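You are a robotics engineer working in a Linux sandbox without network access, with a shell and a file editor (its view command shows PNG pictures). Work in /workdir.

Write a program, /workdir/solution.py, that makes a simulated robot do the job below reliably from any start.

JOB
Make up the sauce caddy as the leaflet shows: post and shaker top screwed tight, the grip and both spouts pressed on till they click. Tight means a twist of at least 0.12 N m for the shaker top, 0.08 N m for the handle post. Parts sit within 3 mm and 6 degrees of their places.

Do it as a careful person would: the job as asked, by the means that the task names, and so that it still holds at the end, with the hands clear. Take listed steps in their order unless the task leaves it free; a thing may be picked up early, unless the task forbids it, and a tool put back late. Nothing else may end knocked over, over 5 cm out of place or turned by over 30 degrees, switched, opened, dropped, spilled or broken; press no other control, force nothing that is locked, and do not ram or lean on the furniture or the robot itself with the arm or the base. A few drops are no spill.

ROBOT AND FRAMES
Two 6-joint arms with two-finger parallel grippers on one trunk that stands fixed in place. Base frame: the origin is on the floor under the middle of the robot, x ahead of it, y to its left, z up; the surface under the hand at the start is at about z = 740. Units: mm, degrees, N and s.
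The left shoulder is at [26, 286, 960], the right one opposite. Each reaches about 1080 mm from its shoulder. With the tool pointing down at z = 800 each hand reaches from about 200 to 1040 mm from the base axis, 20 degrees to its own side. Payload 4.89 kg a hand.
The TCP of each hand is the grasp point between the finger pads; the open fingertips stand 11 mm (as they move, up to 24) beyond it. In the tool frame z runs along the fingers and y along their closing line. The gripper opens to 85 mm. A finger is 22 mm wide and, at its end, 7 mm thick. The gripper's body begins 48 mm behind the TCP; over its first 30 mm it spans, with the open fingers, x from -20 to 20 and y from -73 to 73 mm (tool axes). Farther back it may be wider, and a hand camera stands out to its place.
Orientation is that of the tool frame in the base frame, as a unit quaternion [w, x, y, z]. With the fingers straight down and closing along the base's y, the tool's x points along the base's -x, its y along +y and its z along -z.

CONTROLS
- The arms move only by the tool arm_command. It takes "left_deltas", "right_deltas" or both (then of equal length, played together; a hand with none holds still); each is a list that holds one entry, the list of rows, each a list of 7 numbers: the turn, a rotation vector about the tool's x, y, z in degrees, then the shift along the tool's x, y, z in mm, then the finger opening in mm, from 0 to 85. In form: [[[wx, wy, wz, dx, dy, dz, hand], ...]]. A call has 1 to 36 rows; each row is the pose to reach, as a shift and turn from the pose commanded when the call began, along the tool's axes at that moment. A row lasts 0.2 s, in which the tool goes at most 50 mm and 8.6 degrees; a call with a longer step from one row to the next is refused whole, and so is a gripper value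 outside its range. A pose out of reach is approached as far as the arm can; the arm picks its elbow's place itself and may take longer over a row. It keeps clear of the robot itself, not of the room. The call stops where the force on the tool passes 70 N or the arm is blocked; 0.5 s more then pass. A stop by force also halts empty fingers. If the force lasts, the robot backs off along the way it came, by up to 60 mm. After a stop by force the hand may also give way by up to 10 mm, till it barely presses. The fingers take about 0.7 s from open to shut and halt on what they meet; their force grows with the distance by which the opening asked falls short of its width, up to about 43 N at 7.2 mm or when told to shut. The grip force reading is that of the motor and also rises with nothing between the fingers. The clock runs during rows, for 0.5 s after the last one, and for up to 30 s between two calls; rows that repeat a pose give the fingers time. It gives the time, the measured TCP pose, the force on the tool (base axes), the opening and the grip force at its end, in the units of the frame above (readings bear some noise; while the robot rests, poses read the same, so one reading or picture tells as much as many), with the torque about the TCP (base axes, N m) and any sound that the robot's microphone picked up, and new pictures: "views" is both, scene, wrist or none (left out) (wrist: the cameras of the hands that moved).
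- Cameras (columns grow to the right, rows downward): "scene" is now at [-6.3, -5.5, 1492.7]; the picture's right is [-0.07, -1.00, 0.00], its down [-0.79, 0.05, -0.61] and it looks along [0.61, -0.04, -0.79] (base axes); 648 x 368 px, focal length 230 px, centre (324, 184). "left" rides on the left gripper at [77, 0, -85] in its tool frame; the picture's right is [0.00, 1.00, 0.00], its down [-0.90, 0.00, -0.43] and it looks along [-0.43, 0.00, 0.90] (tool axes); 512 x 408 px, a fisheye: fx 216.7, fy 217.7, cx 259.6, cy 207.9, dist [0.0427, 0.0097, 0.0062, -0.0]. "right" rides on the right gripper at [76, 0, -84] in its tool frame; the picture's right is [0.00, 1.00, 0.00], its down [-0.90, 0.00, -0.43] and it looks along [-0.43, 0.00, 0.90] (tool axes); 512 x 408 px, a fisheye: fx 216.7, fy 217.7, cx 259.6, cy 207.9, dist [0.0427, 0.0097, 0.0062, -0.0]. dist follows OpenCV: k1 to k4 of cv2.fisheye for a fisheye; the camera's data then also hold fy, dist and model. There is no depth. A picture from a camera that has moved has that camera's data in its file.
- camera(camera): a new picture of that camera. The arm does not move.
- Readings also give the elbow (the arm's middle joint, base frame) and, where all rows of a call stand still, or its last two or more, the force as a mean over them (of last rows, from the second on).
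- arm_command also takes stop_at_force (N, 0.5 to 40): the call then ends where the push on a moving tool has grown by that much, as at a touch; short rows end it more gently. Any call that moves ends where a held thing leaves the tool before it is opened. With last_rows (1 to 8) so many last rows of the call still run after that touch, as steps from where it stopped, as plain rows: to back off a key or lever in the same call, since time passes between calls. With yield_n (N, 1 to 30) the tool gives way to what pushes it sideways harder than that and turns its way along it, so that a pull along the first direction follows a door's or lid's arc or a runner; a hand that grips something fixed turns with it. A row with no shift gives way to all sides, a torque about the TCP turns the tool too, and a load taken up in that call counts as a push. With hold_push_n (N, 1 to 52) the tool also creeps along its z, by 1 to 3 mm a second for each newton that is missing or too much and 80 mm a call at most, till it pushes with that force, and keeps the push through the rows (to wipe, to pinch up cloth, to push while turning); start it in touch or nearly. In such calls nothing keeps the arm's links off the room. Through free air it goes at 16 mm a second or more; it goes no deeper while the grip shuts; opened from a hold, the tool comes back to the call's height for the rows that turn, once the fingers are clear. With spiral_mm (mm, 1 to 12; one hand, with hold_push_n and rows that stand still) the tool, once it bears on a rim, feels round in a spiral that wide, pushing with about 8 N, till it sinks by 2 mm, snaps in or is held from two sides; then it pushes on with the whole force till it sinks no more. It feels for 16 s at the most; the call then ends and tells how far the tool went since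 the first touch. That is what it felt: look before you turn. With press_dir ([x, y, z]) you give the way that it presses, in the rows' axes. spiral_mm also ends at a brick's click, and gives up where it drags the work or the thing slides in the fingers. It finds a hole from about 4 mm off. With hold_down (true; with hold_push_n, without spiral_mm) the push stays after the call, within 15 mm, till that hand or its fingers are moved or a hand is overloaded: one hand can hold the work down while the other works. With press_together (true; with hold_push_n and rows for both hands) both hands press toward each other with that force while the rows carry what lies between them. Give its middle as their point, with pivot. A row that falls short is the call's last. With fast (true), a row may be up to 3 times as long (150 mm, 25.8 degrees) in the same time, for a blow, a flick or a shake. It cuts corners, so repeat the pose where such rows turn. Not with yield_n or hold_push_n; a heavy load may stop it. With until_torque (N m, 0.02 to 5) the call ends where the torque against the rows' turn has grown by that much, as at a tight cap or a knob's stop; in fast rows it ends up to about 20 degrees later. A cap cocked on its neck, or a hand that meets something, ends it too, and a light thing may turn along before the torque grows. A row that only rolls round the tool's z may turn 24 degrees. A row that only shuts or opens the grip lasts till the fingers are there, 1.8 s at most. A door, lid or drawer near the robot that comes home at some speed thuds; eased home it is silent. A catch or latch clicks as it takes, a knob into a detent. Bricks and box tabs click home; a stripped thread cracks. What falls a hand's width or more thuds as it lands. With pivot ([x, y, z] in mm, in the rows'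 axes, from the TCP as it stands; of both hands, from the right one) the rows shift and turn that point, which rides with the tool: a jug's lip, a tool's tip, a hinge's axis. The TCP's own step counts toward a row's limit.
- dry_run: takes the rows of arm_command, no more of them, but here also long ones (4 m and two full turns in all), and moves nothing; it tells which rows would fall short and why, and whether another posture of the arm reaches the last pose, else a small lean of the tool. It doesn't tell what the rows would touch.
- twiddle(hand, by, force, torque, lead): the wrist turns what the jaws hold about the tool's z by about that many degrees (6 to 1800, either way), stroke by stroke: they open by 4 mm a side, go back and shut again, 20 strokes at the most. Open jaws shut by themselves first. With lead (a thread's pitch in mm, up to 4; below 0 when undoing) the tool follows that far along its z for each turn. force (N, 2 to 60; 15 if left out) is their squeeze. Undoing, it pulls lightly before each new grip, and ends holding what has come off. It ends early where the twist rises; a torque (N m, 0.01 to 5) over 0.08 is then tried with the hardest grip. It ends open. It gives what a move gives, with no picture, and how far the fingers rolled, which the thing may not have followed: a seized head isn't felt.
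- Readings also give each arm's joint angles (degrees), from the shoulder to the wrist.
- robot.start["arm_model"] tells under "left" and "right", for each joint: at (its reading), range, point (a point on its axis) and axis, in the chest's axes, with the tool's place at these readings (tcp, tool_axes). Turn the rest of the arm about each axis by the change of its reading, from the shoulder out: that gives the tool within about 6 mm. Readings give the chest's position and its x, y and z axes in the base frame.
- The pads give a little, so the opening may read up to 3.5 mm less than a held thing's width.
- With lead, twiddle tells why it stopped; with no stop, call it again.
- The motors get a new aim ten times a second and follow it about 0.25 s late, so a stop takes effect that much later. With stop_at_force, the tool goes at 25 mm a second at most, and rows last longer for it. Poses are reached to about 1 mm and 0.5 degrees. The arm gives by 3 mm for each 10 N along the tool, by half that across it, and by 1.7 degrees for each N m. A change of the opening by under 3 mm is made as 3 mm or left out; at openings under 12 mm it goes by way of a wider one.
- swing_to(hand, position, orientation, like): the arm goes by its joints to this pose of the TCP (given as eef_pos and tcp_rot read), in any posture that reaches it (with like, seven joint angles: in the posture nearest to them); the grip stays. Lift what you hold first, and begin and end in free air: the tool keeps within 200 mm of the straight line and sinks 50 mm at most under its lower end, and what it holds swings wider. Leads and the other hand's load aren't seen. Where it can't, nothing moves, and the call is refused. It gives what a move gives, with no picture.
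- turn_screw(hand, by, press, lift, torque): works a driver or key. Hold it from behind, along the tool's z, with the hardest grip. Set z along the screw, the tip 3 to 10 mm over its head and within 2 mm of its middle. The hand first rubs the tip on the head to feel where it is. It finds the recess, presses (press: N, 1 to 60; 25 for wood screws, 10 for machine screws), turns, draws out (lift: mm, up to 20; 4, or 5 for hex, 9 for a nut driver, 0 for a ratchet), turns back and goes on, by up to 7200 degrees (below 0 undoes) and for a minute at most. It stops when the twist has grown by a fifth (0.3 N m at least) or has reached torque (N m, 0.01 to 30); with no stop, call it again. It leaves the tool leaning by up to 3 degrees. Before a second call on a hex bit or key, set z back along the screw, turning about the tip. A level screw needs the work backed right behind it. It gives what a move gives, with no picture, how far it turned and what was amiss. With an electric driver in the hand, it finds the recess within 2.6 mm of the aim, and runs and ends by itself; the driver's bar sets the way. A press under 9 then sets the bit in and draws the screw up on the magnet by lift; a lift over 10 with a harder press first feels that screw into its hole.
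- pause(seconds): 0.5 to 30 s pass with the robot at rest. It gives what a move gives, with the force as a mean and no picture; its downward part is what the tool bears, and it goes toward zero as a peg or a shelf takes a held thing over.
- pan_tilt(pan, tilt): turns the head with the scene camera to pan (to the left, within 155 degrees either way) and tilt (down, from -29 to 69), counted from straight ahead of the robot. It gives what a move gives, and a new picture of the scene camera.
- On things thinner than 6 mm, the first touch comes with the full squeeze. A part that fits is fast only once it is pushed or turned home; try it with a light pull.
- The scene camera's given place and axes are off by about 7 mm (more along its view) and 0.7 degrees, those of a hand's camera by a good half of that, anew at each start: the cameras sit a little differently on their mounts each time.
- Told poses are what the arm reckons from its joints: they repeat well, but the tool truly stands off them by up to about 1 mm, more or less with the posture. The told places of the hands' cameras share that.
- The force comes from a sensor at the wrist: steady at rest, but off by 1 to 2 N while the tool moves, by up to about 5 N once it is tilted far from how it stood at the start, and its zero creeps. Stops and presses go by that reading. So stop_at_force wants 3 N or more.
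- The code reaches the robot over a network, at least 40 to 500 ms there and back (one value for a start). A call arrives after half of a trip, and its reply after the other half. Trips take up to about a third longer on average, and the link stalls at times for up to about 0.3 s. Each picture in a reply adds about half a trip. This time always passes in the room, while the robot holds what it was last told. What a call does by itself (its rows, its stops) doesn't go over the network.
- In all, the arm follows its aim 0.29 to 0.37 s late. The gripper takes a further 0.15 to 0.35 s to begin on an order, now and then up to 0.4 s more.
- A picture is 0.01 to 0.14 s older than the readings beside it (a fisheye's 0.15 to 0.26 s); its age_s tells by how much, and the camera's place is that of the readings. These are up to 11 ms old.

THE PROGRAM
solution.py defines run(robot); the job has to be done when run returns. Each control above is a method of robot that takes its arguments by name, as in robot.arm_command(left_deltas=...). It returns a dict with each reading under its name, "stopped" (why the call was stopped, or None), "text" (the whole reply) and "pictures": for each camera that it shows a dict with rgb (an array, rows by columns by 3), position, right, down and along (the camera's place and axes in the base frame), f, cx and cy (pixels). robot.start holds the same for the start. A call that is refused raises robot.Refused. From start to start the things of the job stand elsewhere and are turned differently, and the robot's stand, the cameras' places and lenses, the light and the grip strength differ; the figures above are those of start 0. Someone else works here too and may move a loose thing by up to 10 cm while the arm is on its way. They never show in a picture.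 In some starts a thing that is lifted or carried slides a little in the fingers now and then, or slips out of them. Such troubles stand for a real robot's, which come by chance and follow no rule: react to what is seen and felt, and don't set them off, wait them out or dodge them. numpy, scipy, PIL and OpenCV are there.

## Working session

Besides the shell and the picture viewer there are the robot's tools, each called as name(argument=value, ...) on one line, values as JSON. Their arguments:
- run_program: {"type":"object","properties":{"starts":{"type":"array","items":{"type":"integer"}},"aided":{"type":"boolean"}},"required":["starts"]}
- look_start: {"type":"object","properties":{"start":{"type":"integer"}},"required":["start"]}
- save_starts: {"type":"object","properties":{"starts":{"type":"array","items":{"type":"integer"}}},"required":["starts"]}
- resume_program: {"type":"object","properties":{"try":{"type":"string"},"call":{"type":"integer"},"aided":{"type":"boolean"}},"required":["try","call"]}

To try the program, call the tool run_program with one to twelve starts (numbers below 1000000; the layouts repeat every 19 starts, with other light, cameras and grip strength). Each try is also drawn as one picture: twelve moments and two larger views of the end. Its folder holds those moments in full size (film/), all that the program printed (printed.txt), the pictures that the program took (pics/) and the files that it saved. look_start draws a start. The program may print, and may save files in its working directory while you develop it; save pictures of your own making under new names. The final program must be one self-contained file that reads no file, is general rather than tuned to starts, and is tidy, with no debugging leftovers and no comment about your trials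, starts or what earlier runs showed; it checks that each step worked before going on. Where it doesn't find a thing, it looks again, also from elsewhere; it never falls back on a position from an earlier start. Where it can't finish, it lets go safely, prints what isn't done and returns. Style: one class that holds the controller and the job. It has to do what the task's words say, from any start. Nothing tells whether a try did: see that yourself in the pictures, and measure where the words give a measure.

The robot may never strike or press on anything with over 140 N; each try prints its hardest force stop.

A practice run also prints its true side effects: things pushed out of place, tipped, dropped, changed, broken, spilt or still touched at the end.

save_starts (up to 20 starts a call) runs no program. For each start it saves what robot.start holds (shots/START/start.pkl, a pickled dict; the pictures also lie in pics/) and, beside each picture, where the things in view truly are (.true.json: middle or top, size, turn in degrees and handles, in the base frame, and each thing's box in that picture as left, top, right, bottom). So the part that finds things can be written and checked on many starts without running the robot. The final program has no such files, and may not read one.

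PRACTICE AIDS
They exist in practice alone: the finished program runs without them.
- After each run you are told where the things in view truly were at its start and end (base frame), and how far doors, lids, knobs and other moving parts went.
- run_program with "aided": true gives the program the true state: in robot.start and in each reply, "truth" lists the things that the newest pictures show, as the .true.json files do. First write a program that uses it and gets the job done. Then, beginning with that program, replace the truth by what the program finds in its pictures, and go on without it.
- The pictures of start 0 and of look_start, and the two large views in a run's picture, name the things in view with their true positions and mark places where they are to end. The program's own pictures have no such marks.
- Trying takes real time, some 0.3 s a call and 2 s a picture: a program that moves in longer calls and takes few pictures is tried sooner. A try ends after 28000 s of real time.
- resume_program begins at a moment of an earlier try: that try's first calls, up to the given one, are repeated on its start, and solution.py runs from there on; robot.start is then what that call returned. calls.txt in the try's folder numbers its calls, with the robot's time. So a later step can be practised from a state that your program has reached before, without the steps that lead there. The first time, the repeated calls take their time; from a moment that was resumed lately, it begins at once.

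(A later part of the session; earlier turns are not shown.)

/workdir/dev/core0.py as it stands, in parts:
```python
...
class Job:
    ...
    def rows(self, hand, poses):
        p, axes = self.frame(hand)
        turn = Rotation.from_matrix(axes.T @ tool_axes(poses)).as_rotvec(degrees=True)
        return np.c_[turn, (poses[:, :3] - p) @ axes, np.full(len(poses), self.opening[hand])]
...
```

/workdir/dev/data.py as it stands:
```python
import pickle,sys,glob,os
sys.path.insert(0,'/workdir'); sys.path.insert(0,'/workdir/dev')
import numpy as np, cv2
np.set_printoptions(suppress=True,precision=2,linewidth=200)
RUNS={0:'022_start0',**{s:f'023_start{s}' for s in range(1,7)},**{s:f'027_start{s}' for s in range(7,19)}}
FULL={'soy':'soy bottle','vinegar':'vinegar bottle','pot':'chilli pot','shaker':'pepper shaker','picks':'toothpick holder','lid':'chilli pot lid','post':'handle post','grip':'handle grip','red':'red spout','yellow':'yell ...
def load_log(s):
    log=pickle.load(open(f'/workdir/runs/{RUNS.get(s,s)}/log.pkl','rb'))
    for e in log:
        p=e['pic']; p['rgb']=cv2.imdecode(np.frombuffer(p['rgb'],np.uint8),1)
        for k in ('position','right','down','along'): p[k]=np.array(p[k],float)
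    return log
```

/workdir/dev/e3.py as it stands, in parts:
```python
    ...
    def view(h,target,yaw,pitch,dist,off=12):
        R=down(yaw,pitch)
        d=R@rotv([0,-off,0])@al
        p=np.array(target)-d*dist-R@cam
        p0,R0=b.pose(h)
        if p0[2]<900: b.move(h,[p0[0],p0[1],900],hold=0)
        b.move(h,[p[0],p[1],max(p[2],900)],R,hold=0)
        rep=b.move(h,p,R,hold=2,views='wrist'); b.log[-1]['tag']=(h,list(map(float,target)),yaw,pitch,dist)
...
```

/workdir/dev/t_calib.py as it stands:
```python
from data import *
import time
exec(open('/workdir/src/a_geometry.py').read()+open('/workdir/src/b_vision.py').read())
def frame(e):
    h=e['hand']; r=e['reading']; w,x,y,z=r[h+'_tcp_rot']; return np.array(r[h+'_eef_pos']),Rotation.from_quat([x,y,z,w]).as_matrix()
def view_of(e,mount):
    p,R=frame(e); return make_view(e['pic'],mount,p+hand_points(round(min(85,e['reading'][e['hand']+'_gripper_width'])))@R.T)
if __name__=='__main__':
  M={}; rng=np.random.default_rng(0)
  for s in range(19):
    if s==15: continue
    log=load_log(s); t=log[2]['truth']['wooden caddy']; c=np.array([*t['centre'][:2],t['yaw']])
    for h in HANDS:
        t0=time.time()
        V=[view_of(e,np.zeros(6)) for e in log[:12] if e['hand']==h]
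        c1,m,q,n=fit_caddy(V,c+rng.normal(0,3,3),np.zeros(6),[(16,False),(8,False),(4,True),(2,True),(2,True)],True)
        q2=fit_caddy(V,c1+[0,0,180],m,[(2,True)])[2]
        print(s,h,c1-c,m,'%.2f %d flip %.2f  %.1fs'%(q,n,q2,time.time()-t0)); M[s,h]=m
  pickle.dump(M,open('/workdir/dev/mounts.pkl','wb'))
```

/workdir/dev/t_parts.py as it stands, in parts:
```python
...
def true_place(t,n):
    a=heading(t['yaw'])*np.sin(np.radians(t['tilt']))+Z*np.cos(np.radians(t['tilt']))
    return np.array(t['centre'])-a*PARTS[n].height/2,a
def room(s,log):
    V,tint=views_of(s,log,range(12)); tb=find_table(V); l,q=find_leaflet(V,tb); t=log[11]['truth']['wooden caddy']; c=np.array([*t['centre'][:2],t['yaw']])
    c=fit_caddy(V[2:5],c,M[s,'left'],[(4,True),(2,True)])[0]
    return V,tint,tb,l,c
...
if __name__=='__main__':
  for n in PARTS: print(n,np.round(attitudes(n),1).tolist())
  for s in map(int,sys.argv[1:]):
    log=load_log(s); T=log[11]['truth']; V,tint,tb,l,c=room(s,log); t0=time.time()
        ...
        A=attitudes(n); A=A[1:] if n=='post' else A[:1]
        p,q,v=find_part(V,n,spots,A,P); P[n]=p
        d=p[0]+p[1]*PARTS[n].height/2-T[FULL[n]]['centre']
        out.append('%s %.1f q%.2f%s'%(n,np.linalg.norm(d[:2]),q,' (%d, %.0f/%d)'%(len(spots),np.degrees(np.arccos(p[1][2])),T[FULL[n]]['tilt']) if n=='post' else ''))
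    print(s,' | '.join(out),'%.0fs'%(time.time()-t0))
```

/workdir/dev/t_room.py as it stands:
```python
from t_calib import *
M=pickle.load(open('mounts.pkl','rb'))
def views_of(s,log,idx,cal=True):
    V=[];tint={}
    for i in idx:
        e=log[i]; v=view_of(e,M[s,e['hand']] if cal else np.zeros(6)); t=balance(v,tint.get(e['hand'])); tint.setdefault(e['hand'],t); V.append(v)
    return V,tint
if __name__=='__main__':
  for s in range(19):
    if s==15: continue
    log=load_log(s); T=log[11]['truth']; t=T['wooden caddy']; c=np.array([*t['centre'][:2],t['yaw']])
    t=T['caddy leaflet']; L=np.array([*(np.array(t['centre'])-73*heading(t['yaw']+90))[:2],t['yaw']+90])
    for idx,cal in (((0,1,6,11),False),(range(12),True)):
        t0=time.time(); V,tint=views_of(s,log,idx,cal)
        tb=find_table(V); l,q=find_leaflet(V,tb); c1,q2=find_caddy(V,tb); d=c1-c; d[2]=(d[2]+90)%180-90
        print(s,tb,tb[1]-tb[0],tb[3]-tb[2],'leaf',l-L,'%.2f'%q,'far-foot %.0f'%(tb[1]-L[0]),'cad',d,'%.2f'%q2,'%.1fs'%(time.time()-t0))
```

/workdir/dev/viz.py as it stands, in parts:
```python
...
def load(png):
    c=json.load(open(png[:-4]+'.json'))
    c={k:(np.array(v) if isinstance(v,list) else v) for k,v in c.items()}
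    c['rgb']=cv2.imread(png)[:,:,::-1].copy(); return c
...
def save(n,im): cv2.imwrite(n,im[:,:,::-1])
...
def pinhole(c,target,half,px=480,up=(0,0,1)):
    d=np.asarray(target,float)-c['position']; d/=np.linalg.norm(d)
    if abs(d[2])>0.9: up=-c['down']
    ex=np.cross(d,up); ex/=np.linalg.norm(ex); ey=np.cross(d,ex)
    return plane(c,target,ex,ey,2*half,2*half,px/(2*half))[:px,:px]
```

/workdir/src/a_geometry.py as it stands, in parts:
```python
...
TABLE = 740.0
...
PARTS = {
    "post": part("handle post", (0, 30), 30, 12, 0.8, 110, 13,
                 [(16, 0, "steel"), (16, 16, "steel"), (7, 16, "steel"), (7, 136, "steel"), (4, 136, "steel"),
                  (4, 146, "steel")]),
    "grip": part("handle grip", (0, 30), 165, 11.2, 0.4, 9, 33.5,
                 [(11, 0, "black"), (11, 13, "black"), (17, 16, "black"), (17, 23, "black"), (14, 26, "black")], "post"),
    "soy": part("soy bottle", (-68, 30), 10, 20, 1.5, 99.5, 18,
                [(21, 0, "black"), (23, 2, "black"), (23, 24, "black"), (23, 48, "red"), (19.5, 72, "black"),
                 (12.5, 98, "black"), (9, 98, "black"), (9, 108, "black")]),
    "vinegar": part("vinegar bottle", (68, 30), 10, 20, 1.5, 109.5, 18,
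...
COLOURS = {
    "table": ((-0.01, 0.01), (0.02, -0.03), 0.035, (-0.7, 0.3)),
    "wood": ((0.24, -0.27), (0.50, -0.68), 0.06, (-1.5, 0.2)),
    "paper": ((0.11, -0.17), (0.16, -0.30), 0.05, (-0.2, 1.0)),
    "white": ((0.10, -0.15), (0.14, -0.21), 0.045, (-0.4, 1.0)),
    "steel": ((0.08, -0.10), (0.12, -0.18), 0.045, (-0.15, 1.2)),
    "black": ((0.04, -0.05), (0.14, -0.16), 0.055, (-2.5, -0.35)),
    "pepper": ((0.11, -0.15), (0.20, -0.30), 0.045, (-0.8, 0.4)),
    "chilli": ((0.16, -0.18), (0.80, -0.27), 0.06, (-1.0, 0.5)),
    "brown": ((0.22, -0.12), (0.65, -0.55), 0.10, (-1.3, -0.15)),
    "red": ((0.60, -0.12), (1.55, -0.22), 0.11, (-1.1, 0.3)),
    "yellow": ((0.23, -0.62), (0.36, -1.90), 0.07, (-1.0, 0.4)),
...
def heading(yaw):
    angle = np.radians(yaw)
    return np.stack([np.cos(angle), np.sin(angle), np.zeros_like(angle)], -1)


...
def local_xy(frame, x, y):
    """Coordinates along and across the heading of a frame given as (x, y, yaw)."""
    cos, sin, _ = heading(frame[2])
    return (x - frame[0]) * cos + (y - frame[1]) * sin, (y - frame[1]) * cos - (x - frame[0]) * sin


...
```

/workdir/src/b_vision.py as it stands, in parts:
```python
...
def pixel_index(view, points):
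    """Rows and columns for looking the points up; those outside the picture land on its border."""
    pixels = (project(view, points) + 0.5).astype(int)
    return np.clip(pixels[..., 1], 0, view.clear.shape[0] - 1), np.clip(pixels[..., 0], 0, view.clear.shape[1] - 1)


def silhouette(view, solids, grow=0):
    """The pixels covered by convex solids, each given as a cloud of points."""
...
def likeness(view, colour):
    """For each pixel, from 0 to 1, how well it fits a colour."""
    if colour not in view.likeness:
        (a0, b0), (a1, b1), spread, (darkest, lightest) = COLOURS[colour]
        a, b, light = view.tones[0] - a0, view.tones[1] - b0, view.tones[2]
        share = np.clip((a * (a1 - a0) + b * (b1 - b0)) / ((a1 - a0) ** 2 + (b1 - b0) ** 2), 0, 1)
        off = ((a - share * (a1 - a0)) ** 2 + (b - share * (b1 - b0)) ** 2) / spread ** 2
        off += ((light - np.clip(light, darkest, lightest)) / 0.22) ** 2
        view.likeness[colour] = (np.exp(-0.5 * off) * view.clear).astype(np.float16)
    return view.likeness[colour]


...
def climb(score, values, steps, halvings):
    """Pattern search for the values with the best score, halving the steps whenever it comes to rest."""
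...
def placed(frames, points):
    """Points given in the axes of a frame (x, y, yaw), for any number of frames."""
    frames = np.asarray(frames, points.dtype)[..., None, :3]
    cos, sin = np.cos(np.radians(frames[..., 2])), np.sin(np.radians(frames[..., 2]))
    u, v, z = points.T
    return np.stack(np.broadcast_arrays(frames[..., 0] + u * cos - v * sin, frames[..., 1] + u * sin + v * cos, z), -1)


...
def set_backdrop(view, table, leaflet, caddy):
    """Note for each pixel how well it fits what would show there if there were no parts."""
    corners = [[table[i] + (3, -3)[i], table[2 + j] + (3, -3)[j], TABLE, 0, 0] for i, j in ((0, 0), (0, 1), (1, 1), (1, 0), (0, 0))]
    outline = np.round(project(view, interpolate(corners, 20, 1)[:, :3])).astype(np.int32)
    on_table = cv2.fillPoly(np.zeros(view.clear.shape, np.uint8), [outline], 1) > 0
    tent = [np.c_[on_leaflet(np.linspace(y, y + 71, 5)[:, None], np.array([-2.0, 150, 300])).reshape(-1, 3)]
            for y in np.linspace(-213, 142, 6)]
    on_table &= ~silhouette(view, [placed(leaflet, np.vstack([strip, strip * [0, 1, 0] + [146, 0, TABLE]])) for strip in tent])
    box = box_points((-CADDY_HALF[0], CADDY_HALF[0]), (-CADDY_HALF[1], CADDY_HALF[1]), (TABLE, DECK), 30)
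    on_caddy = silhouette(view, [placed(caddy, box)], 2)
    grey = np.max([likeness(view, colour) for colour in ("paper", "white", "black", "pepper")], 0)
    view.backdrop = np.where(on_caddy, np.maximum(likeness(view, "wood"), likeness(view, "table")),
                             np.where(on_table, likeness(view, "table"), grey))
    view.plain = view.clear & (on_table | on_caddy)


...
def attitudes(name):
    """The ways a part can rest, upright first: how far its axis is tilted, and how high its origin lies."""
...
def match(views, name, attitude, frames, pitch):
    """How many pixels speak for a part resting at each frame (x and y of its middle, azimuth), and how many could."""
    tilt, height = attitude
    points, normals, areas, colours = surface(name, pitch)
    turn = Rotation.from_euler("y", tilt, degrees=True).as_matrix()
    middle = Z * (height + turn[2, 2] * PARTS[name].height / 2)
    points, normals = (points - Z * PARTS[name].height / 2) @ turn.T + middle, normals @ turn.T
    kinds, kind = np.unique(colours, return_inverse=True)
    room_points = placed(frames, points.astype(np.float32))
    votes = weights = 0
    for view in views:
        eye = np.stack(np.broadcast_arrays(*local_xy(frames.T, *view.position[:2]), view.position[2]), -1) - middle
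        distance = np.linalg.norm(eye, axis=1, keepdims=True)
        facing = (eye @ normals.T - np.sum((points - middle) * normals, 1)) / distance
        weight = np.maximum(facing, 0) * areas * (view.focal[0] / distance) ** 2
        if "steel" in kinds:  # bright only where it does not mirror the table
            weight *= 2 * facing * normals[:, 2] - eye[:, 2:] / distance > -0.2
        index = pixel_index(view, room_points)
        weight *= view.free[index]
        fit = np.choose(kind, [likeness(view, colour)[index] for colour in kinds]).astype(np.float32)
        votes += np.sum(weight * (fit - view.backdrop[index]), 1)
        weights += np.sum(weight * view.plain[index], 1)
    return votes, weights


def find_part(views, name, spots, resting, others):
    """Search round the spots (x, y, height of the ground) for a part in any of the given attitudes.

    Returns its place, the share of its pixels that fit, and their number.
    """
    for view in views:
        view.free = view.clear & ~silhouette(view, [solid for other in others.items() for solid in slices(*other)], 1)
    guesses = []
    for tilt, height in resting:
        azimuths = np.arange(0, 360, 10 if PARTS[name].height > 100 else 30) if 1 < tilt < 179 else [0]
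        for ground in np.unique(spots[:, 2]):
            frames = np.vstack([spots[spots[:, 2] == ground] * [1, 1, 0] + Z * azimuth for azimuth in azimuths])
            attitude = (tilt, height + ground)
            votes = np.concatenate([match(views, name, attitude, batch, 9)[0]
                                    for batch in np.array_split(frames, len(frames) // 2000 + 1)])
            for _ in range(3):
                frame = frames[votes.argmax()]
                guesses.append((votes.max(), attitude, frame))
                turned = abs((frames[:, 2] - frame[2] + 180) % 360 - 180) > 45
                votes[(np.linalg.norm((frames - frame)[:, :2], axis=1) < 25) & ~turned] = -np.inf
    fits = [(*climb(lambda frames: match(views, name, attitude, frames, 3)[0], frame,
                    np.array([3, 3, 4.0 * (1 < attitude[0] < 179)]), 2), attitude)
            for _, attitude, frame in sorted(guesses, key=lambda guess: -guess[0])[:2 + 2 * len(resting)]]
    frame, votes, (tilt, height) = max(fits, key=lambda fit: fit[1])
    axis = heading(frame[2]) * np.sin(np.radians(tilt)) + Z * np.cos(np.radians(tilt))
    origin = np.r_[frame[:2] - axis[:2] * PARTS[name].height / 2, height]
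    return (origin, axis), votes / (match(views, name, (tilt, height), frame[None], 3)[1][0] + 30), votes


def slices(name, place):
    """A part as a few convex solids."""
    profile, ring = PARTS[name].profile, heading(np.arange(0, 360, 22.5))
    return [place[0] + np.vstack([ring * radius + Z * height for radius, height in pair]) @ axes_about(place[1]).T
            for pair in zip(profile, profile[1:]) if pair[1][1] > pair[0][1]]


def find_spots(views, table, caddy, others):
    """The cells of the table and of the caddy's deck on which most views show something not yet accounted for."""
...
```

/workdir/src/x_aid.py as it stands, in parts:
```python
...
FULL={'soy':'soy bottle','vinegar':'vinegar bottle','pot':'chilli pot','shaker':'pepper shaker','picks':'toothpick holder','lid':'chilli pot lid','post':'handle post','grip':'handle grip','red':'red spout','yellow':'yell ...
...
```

```bash
cd /workdir && python3 - <<'E'
s=open('src/a_geometry.py').read()
s=s.replace("    cos, sin, _ = heading(frame[2])\n","    cos, sin = np.cos(np.radians(frame[2])), np.sin(np.radians(frame[2]))\n")
open('src/a_geometry.py','w').write(s)
E
cd dev; (python3 t_parts.py 0 1 2 3 4 5 6 7 8 | tail -n +12 > /tmp/p1.txt &  python3 t_parts.py 9 10 11 12 13 14 16 17 18 | tail -n +12 > /tmp/p2.txt; wait); cat /tmp/p1.txt /tmp/p2.txt
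```

```text
0 soy 474.9 q0.03 | vinegar 0.2 q0.88 | pot 273.8 q0.17 | shaker 613.3 q0.39 | picks 1.5 q0.79 | lid 0.4 q0.80 | red 0.6 q0.83 | yellow 1.0 q0.84 | post 1.5 q0.87 (186, 94/95) | top 2.0 q0.87 | grip 0.5 q0.74 12s
1 soy 467.4 q0.15 | vinegar 1.0 q0.83 | pot 486.8 q0.26 | shaker 0.9 q0.89 | picks 0.7 q0.80 | lid 464.7 q-0.61 | red 1.5 q3.44 | yellow 0.7 q0.86 | post 0.6 q0.89 (198, 94/95) | top 1.0 q0.91 | grip 0.8 q0.71 10s
2 soy 0.2 q0.34 | vinegar 1.2 q0.77 | pot 0.2 q0.81 | shaker 0.7 q0.85 | picks 2.3 q1.10 | lid 0.6 q0.85 | red 0.7 q0.76 | yellow 0.8 q0.89 | post 0.2 q0.82 (119, 94/95) | top 2.1 q0.87 | grip 1.2 q0.62 8s
3 soy 0.8 q0.35 | vinegar 1.6 q0.88 | pot 0.7 q0.78 | shaker 0.8 q0.87 | picks 1.8 q0.80 | lid 0.8 q0.81 | red 1.2 q0.83 | yellow 1.1 q0.87 | post 0.5 q0.87 (127, 94/95) | top 0.5 q0.85 | grip 0.5 q0.74 9s
4 soy 0.4 q0.32 | vinegar 2.2 q1.89 | pot 1.3 q0.89 | shaker 0.6 q0.83 | picks 0.8 q0.81 | lid 1.5 q0.74 | red 1.5 q0.81 | yellow 2.1 q0.89 | post 0.9 q0.84 (97, 94/95) | top 1.9 q0.80 | grip 0.8 q0.65 8s
5 soy 1.1 q0.35 | vinegar 1.1 q0.84 | pot 0.2 q0.87 | shaker 0.8 q0.88 | picks 0.6 q0.84 | lid 0.4 q0.81 | red 0.8 q0.76 | yellow 0.4 q0.87 | post 0.2 q0.87 (115, 94/95) | top 0.7 q0.89 | grip 0.4 q0.72 9s
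6 soy 1.9 q0.30 | vinegar 0.2 q0.78 | pot 1.1 q0.80 | shaker 2.1 q0.79 | picks 2.1 q0.82 | lid 0.4 q0.82 | red 0.4 q0.87 | yellow 0.7 q0.89 | post 1.9 q0.81 (100, 94/95) | top 2.0 q0.86 | grip 1.3 q0.64 10s
7 soy 1.6 q0.29 | vinegar 0.6 q0.86 | pot 0.6 q0.80 | shaker 1.7 q0.88 | picks 1.5 q0.94 | lid 1.7 q0.81 | red 1.5 q0.84 | yellow 0.9 q0.87 | post 1.6 q0.88 (145, 94/95) | top 1.6 q0.91 | grip 1.8 q0.67 10s
8 soy 507.9 q0.10 | vinegar 1.3 q0.93 | pot 345.9 q0.13 | shaker 232.2 q0.16 | picks 1.3 q0.88 | lid 0.5 q0.82 | red 0.2 q0.80 | yellow 0.4 q0.86 | post 2.0 q0.92 (144, 94/95) | top 1.6 q0.83 | grip 0.7 q0.67 10s
9 soy 0.0 q0.33 | vinegar 1.0 q0.72 | pot 0.6 q0.74 | shaker 0.7 q0.86 | picks 0.4 q0.77 | lid 0.6 q0.81 | red 1.0 q0.76 | yellow 0.9 q0.82 | post 1.1 q0.85 (113, 94/95) | top 1.5 q0.80 | grip 0.4 q0.75 10s
10 soy 0.6 q0.30 | vinegar 0.2 q0.75 | pot 1.0 q0.79 | shaker 0.9 q0.86 | picks 1.2 q0.95 | lid 1.0 q0.77 | red 1.3 q0.81 | yellow 0.6 q0.89 | post 1.1 q0.83 (114, 94/95) | top 1.5 q0.78 | grip 1.0 q0.69 9s
11 soy 0.9 q0.35 | vinegar 0.8 q0.75 | pot 0.7 q0.87 | shaker 0.9 q0.92 | picks 0.4 q0.80 | lid 0.2 q0.80 | red 0.4 q0.84 | yellow 1.0 q0.88 | post 1.2 q0.88 (104, 94/95) | top 0.5 q0.93 | grip 1.3 q0.52 9s
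12 soy 0.2 q0.37 | vinegar 1.5 q0.81 | pot 2.5 q0.82 | shaker 1.5 q0.91 | picks 2.9 q0.85 | lid 1.3 q0.78 | red 1.8 q0.85 | yellow 1.8 q0.88 | post 1.0 q0.82 (88, 94/95) | top 1.3 q0.87 | grip 0.2 q0.66 7s
13 soy 2.0 q0.32 | vinegar 1.0 q0.69 | pot 0.6 q0.75 | shaker 0.6 q0.87 | picks 0.4 q0.79 | lid 1.5 q0.70 | red 0.8 q0.86 | yellow 0.2 q0.82 | post 0.5 q0.78 (125, 94/95) | top 0.9 q0.83 | grip 0.4 q0.65 9s
14 soy 1.3 q0.29 | vinegar 0.6 q0.78 | pot 0.9 q0.73 | shaker 0.0 q0.81 | picks 1.1 q0.72 | lid 2.2 q0.82 | red 1.3 q0.80 | yellow 0.2 q0.87 | post 0.8 q0.84 (134, 94/95) | top 0.6 q0.85 | grip 2.0 q0.60 10s
16 soy 2.0 q0.31 | vinegar 0.8 q0.79 | pot 2.0 q0.72 | shaker 0.7 q0.88 | picks 2.1 q0.81 | lid 2.1 q0.73 | red 1.8 q0.81 | yellow 1.2 q0.84 | post 2.9 q0.79 (94, 94/94) | top 2.1 q0.81 | grip 2.6 q0.63 10s
17 soy 1.1 q0.31 | vinegar 1.3 q1.10 | pot 1.1 q0.70 | shaker 0.8 q0.87 | picks 0.0 q0.76 | lid 0.8 q0.81 | red 1.9 q0.86 | yellow 0.6 q0.85 | post 0.8 q0.80 (85, 90/90) | top 0.2 q0.85 | grip 1.0 q0.62 10s
18 soy 499.6 q0.04 | vinegar 1.0 q0.78 | pot 1.8 q0.82 | shaker 239.1 q-0.02 | picks 237.2 q0.00 | lid 1.7 q0.83 | red 0.4 q0.86 | yellow 1.2 q0.87 | post 1.5 q0.82 (140, 94/95) | top 0.2 q0.90 | grip 0.8 q0.75 10s
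```

```bash
cd /workdir/dev && cat > t_dbg.py <<'E'
from t_parts import *
import viz
ims=[]
for arg in sys.argv[1:]:
    s,n=arg.split(':'); s=int(s)
    log=load_log(s); T=log[11]['truth']; V,tint,tb,l,c=room(s,log)
    for v in V: set_backdrop(v,tb,l,c)
    p=true_place(T[FULL[n]],n); sp=find_spots(V,tb,c,{}); print(arg,p[0],tb,l,'nearest spot',np.linalg.norm(sp-p[0],axis=1).min())
    mid=p[0]+p[1]*PARTS[n].height/2; rows=[[],[]]
    order=np.argsort([np.linalg.norm(v.position-mid)+1000*(not v.clear[pixel_index(v,mid)]) for v in V])[:6]
    for i in order:
        v=V[i]; pic=dict(log[i]['pic']); pic['position']=v.position; pic['right'],pic['down'],pic['along']=v.axes.T
        rows[0].append(viz.pinhole(pic,mid,75,160))
        fit=np.max([likeness(v,k) for k in set(PARTS[n].colours)],0).astype(float)
        pic['rgb']=(np.dstack([fit,v.plain*.3,v.backdrop.astype(float)])*255).astype(np.uint8); rows[1].append(viz.pinhole(pic,mid,75,160))
    ims.append(np.hstack(rows[0]+rows[1]))
viz.save('/tmp/a.png',np.vstack(ims))
E
python3 t_dbg.py 0:soy 1:soy 8:soy 18:soy 3:soy 18:picks 1:pot
```

```text
0:soy [ 740. -281.  740.] [ 302.  782. -384.  336.] [640.62  60.     1.38] nearest spot 1.0
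1:soy [ 759. -380.  740.] [ 354.  842. -484.  236.] [687.75 -74.     2.38] nearest spot 3.605551275463989
8:soy [ 367. -341.  740.] [ 302.  794. -384.  336.] [645.12  45.     0.12] nearest spot 1.4142135623730951
18:soy [ 940. -321.  740.] [ 498.  990. -384.  336.] [844.88  75.    -0.5 ] nearest spot 5.0
3:soy [ 557. -279.  740.] [ 450.  942. -384.  332.] [793.88  61.    -1.12] nearest spot 3.1622776601683795
18:picks [541. 183. 740.] [ 498.  990. -384.  336.] [844.88  75.    -0.5 ] nearest spot 3.1622776601683795
1:pot [580.  54. 740.] [ 354.  842. -484.  236.] [687.75 -74.     2.38] nearest spot 2.8284271247461903
```

View /tmp/a.png

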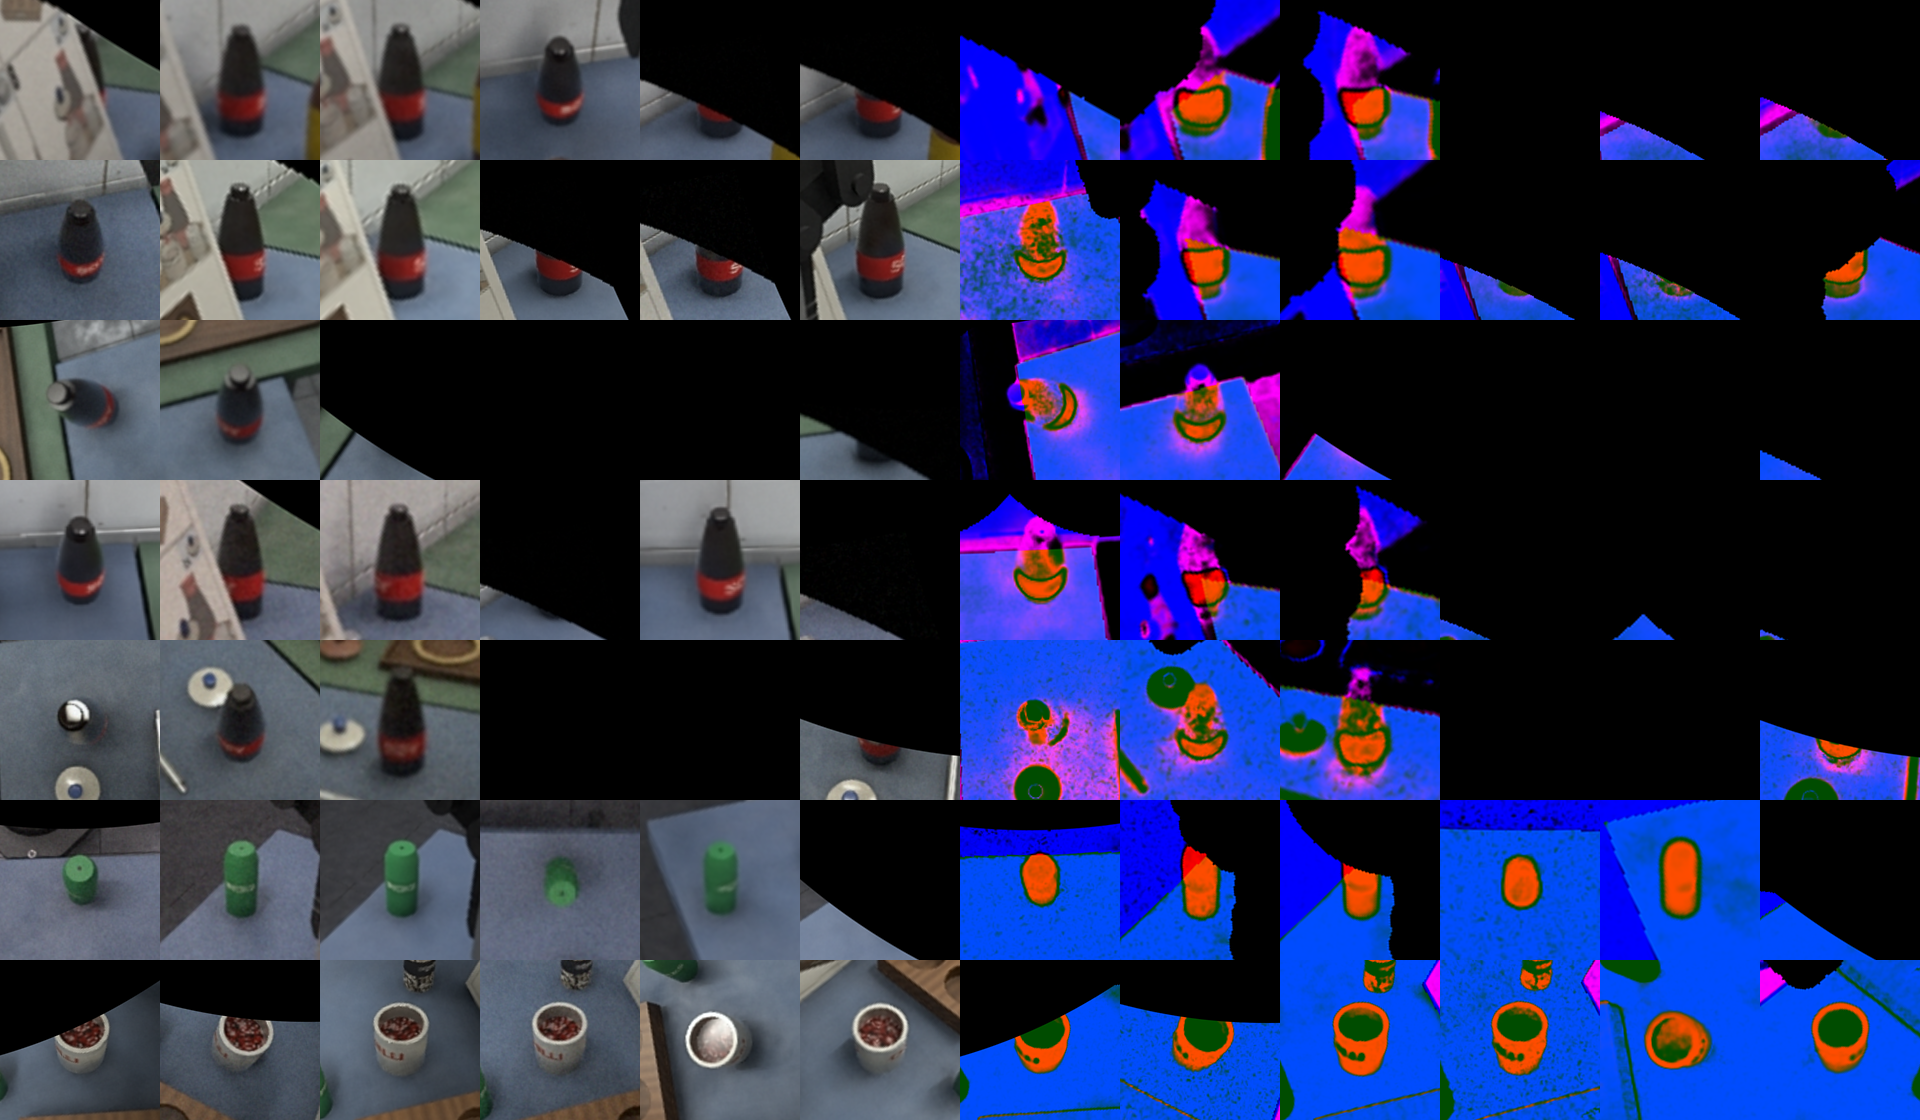

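```bash
cd /workdir && python3 - <<'E'
s=open('src/a_geometry.py').read()
s=s.replace('''    "table": ((-0.01, 0.01), (0.02, -0.03), 0.035, (-0.7, 0.3)),''','''    "table": ((-0.01, 0.01), (0.02, -0.03), 0.035, (-0.55, 0.3)),''')
s=s.replace('''    "black": ((0.04, -0.05), (0.14, -0.16), 0.055, (-2.5, -0.35)),
''','''    "black": ((0.09, -0.12), (0.14, -0.17), 0.045, (-2.5, -0.25)),
    "black gloss": ((0.0, 0.0), (0.15, -0.14), 0.07, (-2.5, -0.9)),
''')
s=s.replace('''"red": ((0.60, -0.12), (1.55, -0.22), 0.11''','''"red": ((0.45, -0.09), (1.55, -0.22), 0.11''')
open('src/a_geometry.py','w').write(s)
s=open('src/b_vision.py').read()
s=s.replace('''        view.likeness[colour] = (np.exp(-0.5 * off) * view.clear).astype(np.float16)
''','''        fit = (np.exp(-0.5 * off) * view.clear).astype(np.float16)
        view.likeness[colour] = np.maximum(fit, likeness(view, "black gloss")) if colour == "black" else fit
''')
s=s.replace('''    on_table &= ~silhouette(view, [placed(leaflet, np.vstack([strip, strip * [0, 1, 0] + [146, 0, TABLE]])) for strip in tent])
''','''    view.open = view.clear & ~silhouette(view, [placed(leaflet, np.vstack([strip, strip * [0, 1, 0] + [146, 0, TABLE]]))
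                                                for strip in tent])
''')
s=s.replace("view.plain = view.clear & (on_table | on_caddy)","view.plain = view.open & (on_table | on_caddy)")
s=s.replace("view.free = view.clear & ~silhouette","view.free = view.open & ~silhouette")
s=s.replace("weights += np.sum(weight * view.plain[index], 1)\n    return votes, weights","weights += np.sum(weight * (0.4 + 0.6 * view.plain[index]), 1)\n    return votes, votes / (weights + 60)")
s=s.replace('''and how many could."""''','''and what share."""''')
s=s.replace("match(views, name, attitude, batch, 9)[0]","match(views, name, attitude, batch, 9)[1]")
old=s[s.index("    fits = [(*climb"):s.index("def slices")]
s=s.replace(old,'''    fits = []
    for _, attitude, frame in sorted(guesses, key=lambda guess: -guess[0])[:2 + 2 * len(resting)]:
        frame, votes = climb(lambda frames: match(views, name, attitude, frames, 3)[0], frame,
                             np.array([3, 3, 4.0 * (1 < attitude[0] < 179)]), 2)
        axis = heading(frame[2]) * np.sin(np.radians(attitude[0])) + Z * np.cos(np.radians(attitude[0]))
        fits.append(SimpleNamespace(place=(np.r_[frame[:2] - axis[:2] * PARTS[name].height / 2, attitude[1]], axis),
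                                    share=match(views, name, attitude, frame[None], 3)[1][0], votes=votes))
    return max(fits, key=lambda fit: fit.share)


''')
open('src/b_vision.py','w').write(s)
s=open('dev/t_parts.py').read()
s=s.replace("p,q,v=find_part(V,n,spots,A,P); P[n]=p","f=find_part(V,n,spots,A,P); p,q=f.place,f.share; q2=find_part(V,n,spots[np.linalg.norm(spots-p[0]-p[1]*PARTS[n].height/2*[1,1,0],axis=1)>(110 if n=='post' else 50)],A,P).share if len(spots)>40 and n!='post' else 0; P[n]=p")
s=s.replace("'%s %.1f q%.2f%s'%(n,np.linalg.norm(d[:2]),q,","'%s %.1f %.2f/%.2f%s'%(n[:3],np.linalg.norm(d[:2]),q,q2,").replace("  for n in PARTS: print(n,np.round(attitudes(n),1).tolist())\n","")
s=s.replace("' (%d, %.0f/%d)'%(len(spots),np.degrees","' (%.0f/%d)'%(np.degrees")
open('dev/t_parts.py','w').write(s)
E
cd dev; (python3 t_parts.py 0 1 2 3 4 5 6 7 8  > /tmp/p1.txt &  python3 t_parts.py 9 10 11 12 13 14 16 17 18 > /tmp/p2.txt; wait); cat /tmp/p1.txt /tmp/p2.txt
```

```text
0 soy 2.9 0.41/0.06 | vin 0.2 0.81/0.81 | pot 1.0 0.77/0.18 | sha 0.4 0.89/0.13 | pic 1.5 0.78/0.32 | lid 0.4 0.79/0.24 | red 0.6 0.85/0.00 | yel 1.0 0.83/-0.06 | pos 5.6 0.86/0.00 (90/95) | top 2.0 0.85/0.40 | gri 0.5 0.75/0.20 16s
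1 soy 0.8 0.53/0.12 | vin 1.0 0.79/0.02 | pot 0.7 0.77/0.26 | sha 0.9 0.83/0.28 | pic 0.7 0.80/0.00 | lid 0.8 0.80/0.00 | red 2.1 1.53/0.00 | yel 0.7 0.84/0.00 | pos 0.6 0.88/0.00 (94/95) | top 1.0 0.91/0.24 | gri 1.2 0.73/0.25 12s
2 soy 1.6 0.44/0.31 | vin 1.2 0.77/-0.04 | pot 0.2 0.81/0.21 | sha 0.6 0.85/0.15 | pic 2.3 0.94/0.00 | lid 0.6 0.84/0.00 | red 1.3 0.79/0.00 | yel 0.8 0.87/0.00 | pos 0.2 0.59/0.00 (94/95) | top 2.1 0.87/0.42 | gri 0.9 0.62/0.50 13s
3 soy 1.2 0.41/0.08 | vin 1.6 0.82/0.82 | pot 0.7 0.78/0.19 | sha 0.8 0.82/0.00 | pic 1.8 0.80/0.00 | lid 0.8 0.80/-0.08 | red 1.8 0.86/0.00 | yel 1.1 0.86/-0.06 | pos 0.5 0.86/0.00 (94/95) | top 0.5 0.84/0.32 | gri 0.2 0.73/0.34 13s
4 soy 0.6 0.42/0.03 | vin 2.2 1.14/-0.11 | pot 1.3 0.80/0.21 | sha 0.6 0.80/0.35 | pic 0.8 0.80/-0.08 | lid 1.5 0.73/-0.16 | red 2.2 0.83/0.00 | yel 2.1 0.88/-0.06 | pos 0.9 0.84/0.00 (94/95) | top 1.9 0.78/0.32 | gri 0.5 0.63/0.00 11s
5 soy 1.1 0.43/0.07 | vin 1.1 0.73/-0.09 | pot 0.2 0.81/0.21 | sha 0.8 0.85/0.06 | pic 0.6 0.83/0.83 | lid 0.4 0.81/0.00 | red 0.8 0.78/0.00 | yel 0.4 0.86/-0.06 | pos 0.2 0.86/0.00 (94/95) | top 0.7 0.88/0.19 | gri 1.1 0.72/0.18 12s
6 soy 2.3 0.53/0.08 | vin 0.2 0.77/0.19 | pot 1.1 0.78/0.39 | sha 2.1 0.78/0.24 | pic 2.1 0.81/0.59 | lid 0.4 0.79/0.05 | red 1.0 0.88/0.00 | yel 0.7 0.88/-0.12 | pos 1.9 0.80/0.00 (94/95) | top 2.0 0.84/0.05 | gri 1.3 0.60/0.00 12s
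7 soy 1.5 0.43/0.09 | vin 0.7 0.76/-0.04 | pot 0.6 0.79/0.24 | sha 1.7 0.88/0.22 | pic 1.5 0.88/0.00 | lid 1.7 0.80/-0.02 | red 1.6 0.86/0.00 | yel 0.9 0.85/-0.05 | pos 1.6 0.87/0.00 (94/95) | top 2.0 0.90/0.51 | gri 1.2 0.69/0.00 12s
8 soy 1.8 0.35/0.11 | vin 1.3 0.82/0.82 | pot 0.9 0.73/0.13 | sha 1.5 0.84/0.00 | pic 1.3 0.83/0.00 | lid 0.5 0.82/0.00 | red 0.8 0.83/0.00 | yel 0.4 0.86/0.00 | pos 2.0 0.85/0.00 (94/95) | top 1.6 0.82/0.21 | gri 2.1 0.66/0.32 11s
9 soy 0.8 0.50/0.22 | vin 1.0 0.78/0.78 | pot 0.6 0.74/0.10 | sha 0.7 0.74/0.02 | pic 0.4 0.74/0.00 | lid 0.6 0.80/0.00 | red 0.6 0.79/0.00 | yel 0.9 0.81/0.00 | pos 1.1 0.85/0.00 (94/95) | top 1.5 0.79/0.25 | gri 1.8 0.74/0.36 12s
10 soy 0.4 0.45/0.25 | vin 0.2 0.74/0.56 | pot 1.0 0.74/0.28 | sha 0.9 0.85/0.02 | pic 0.8 0.83/0.08 | lid 1.0 0.77/-0.01 | red 1.3 0.79/0.00 | yel 0.6 0.88/0.00 | pos 1.1 0.82/0.00 (94/95) | top 1.5 0.76/0.46 | gri 1.3 0.73/0.49 13s
11 soy 0.5 0.45/0.07 | vin 0.8 0.74/0.01 | pot 0.7 0.82/0.26 | sha 0.9 0.90/0.90 | pic 0.4 0.80/0.00 | lid 0.2 0.79/-0.10 | red 0.6 0.85/-0.00 | yel 1.0 0.87/-0.09 | pos 1.2 0.81/0.00 (94/95) | top 0.5 0.91/-0.09 | gri 1.3 0.51/0.00 13s
12 soy 0.2 0.54/0.13 | vin 1.5 0.79/0.22 | pot 2.5 0.81/0.20 | sha 1.5 0.90/-0.00 | pic 2.9 0.84/0.15 | lid 1.3 0.77/-0.10 | red 1.9 0.85/0.00 | yel 1.8 0.86/-0.01 | pos 0.2 0.71/0.00 (94/95) | top 1.3 0.83/0.31 | gri 0.2 0.64/0.00 11s
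13 soy 0.7 0.43/0.24 | vin 1.0 0.65/0.10 | pot 0.6 0.74/0.21 | sha 0.6 0.85/0.06 | pic 0.4 0.79/0.30 | lid 1.5 0.69/0.00 | red 1.5 0.88/0.00 | yel 0.2 0.81/0.00 | pos 0.5 0.78/0.00 (94/95) | top 0.9 0.82/0.39 | gri 0.4 0.67/0.49 13s
14 soy 1.3 0.41/0.14 | vin 1.3 0.86/-0.08 | pot 0.9 0.73/0.31 | sha 0.0 0.79/0.34 | pic 1.1 0.72/0.00 | lid 1.3 0.81/0.00 | red 1.3 0.83/0.00 | yel 0.2 0.86/0.00 | pos 0.8 0.84/0.00 (94/95) | top 0.6 0.83/0.22 | gri 2.0 0.58/0.26 11s
16 soy 1.3 0.44/0.13 | vin 0.8 0.77/0.77 | pot 2.0 0.72/0.27 | sha 1.3 0.87/0.21 | pic 2.1 0.81/0.05 | lid 2.0 0.77/0.07 | red 2.4 0.84/0.00 | yel 1.2 0.83/0.00 | pos 1.2 0.69/0.00 (90/94) | top 2.1 0.80/0.34 | gri 1.6 0.65/0.00 14s
17 soy 0.4 0.47/0.12 | vin 1.3 1.00/0.51 | pot 1.1 0.69/0.69 | sha 0.8 0.84/0.01 | pic 0.0 0.75/-0.25 | lid 0.8 0.80/-0.10 | red 1.8 0.88/0.00 | yel 0.6 0.81/0.00 | pos 0.8 0.72/0.00 (90/90) | top 0.2 0.83/0.12 | gri 1.3 0.64/0.00 15s
18 soy 2.1 0.42/0.03 | vin 1.0 0.77/-0.05 | pot 1.8 0.82/0.23 | sha 1.5 0.90/0.90 | pic 0.8 0.82/0.00 | lid 1.7 0.82/-0.10 | red 0.4 0.88/0.00 | yel 2.0 0.90/-0.05 | pos 1.5 0.82/0.00 (94/95) | top 0.2 0.89/0.28 | gri 1.2 0.74/0.00 11s
```

```bash
cd /workdir && python3 - <<'E'
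s=open('src/a_geometry.py').read()
s=s.replace('''    "pepper": (''','''    "sauce": ((0.04, -0.01), (0.30, -0.10), 0.09, (-2.5, -0.65)),
    "pepper": (''')
s=s.replace('''[(21, 0, "black"), (23, 2, "black"), (23, 24, "black"), (23, 48, "red"), (19.5, 72, "black"),
                 (12.5, 98, "black"), (9, 98, "black"), (9, 108, "black")]''','''[(21, 0, "sauce"), (23, 2, "sauce"), (23, 24, "sauce"), (23, 48, "red"), (19.5, 72, "sauce"),
                 (12.5, 98, "sauce"), (9, 98, "black"), (9, 108, "black")]''')
open('src/a_geometry.py','w').write(s)
s=open('src/b_vision.py').read()
s=s.replace('''    return max(fits, key=lambda fit: fit.share)
''','''    best = max(fit.share for fit in fits)
    return max(fits, key=lambda fit: (fit.share > best - 0.15, fit.votes))
''')
open('src/b_vision.py','w').write(s)
E
cd dev; cat > t_tune.py <<'E'
from t_calib import *
D,tabs=pickle.load(open('col.pkl','rb'))
print(' '*16,*['%6s'%c[:6] for c in COLOURS])
for k,x in D.items():
    f=x[:,:3]-x[:,3:6]; v=SimpleNamespace(tones=np.array([f[:,0]-f[:,1],f[:,2]-f[:,1],f.mean(1)]),clear=1,likeness={})
    print('%-16s'%k,*['%6.2f'%likeness(v,c).astype(float).mean() for c in COLOURS])
E
python3 t_tune.py; python3 t_dbg.py 0:soy 3:soy 11:grip 2:grip 10:top 13:vinegar 2:post
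```

```text
                  table   wood  paper  white  steel  black black   sauce pepper chilli  brown    red yellow  green   blue
table              0.91   0.00   0.01   0.02   0.04   0.05   0.02   0.07   0.03   0.02   0.05   0.00   0.00   0.00   0.12
wood               0.00   0.88   0.01   0.01   0.00   0.01   0.01   0.01   0.04   0.06   0.51   0.02   0.00   0.00   0.00
pot:chilli         0.00   0.21   0.14   0.15   0.09   0.05   0.01   0.08   0.19   0.89   0.55   0.29   0.00   0.00   0.00
pot:white          0.01   0.07   0.70   0.78   0.73   0.39   0.02   0.07   0.76   0.68   0.35   0.03   0.00   0.00   0.00
shaker:black       0.00   0.03   0.13   0.26   0.10   0.92   0.68   0.54   0.58   0.50   0.52   0.01   0.00   0.00   0.00
shaker:pepper      0.00   0.31   0.67   0.61   0.28   0.35   0.09   0.09   0.94   0.64   0.38   0.01   0.00   0.00   0.00
picks:green        0.00   0.00   0.00   0.00   0.00   0.00   0.00   0.00   0.00   0.00   0.00   0.00   0.00   0.89   0.00
top:steel          0.17   0.00   0.61   0.70   0.78   0.21   0.02   0.09   0.56   0.34   0.13   0.00   0.00   0.00   0.03
grip:black         0.01   0.01   0.38   0.59   0.40   0.88   0.36   0.39   0.72   0.42   0.41   0.01   0.00   0.00   0.00
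red:red            0.00   0.00   0.00   0.00   0.00   0.00   0.00   0.00   0.00   0.04   0.00   0.87   0.00   0.00   0.00
yellow:yellow      0.00   0.00   0.00   0.00   0.00   0.00   0.00   0.00   0.00   0.00   0.00   0.00   0.96   0.00   0.00
vinegar:yellow     0.00   0.02   0.00   0.00   0.00   0.01   0.01   0.01   0.01   0.01   0.02   0.00   0.91   0.00   0.00
vinegar:brown      0.00   0.12   0.01   0.01   0.01   0.06   0.06   0.35   0.02   0.31   0.69   0.24   0.01   0.00   0.00
lid:white          0.02   0.02   0.81   0.83   0.80   0.03   0.00   0.01   0.65   0.58   0.03   0.00   0.00   0.00   0.07
lid:blue           0.10   0.00   0.07   0.09   0.17   0.07   0.02   0.08   0.09   0.05   0.06   0.00   0.00   0.00   0.45
soy:black          0.07   0.05   0.03   0.05   0.04   0.54   0.50   0.67   0.10   0.15   0.30   0.11   0.00   0.00   0.02
soy:red            0.00   0.00   0.00   0.00   0.00   0.00   0.00   0.01   0.00   0.19   0.04   0.87   0.00   0.00   0.00
post:steel         0.01   0.05   0.66   0.80   0.85   0.42   0.02   0.06   0.80   0.49   0.34   0.01   0.00   0.00   0.00
0:soy [ 740. -281.  740.] [ 302.  782. -384.  336.] [640.62  60.     1.38] nearest spot 1.0
3:soy [ 557. -279.  740.] [ 450.  942. -384.  332.] [793.88  61.    -1.12] nearest spot 3.1622776601683795
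11:grip [ 868. -277.  740.] [ 498.  994. -432.  284.] [844.5   25.    -0.12] nearest spot 2.23606797749979
2:grip [ 598. -330.  740.] [ 450.  938. -384.  336.] [793.88  45.     0.38] nearest spot 2.0
10:top [479. 245. 740.] [ 302.  794. -432.  284.] [621.88  15.     0.62] nearest spot 3.1622776601683795
13:vinegar [ 442. -223.  740.] [ 350.  842. -284.  436.] [691.25 133.     0.88] nearest spot 2.23606797749979
2:post [ 740.61 -420.99  757.36] [ 450.  938. -384.  336.] [793.88  45.     0.38] nearest spot 56.68183018500613
```

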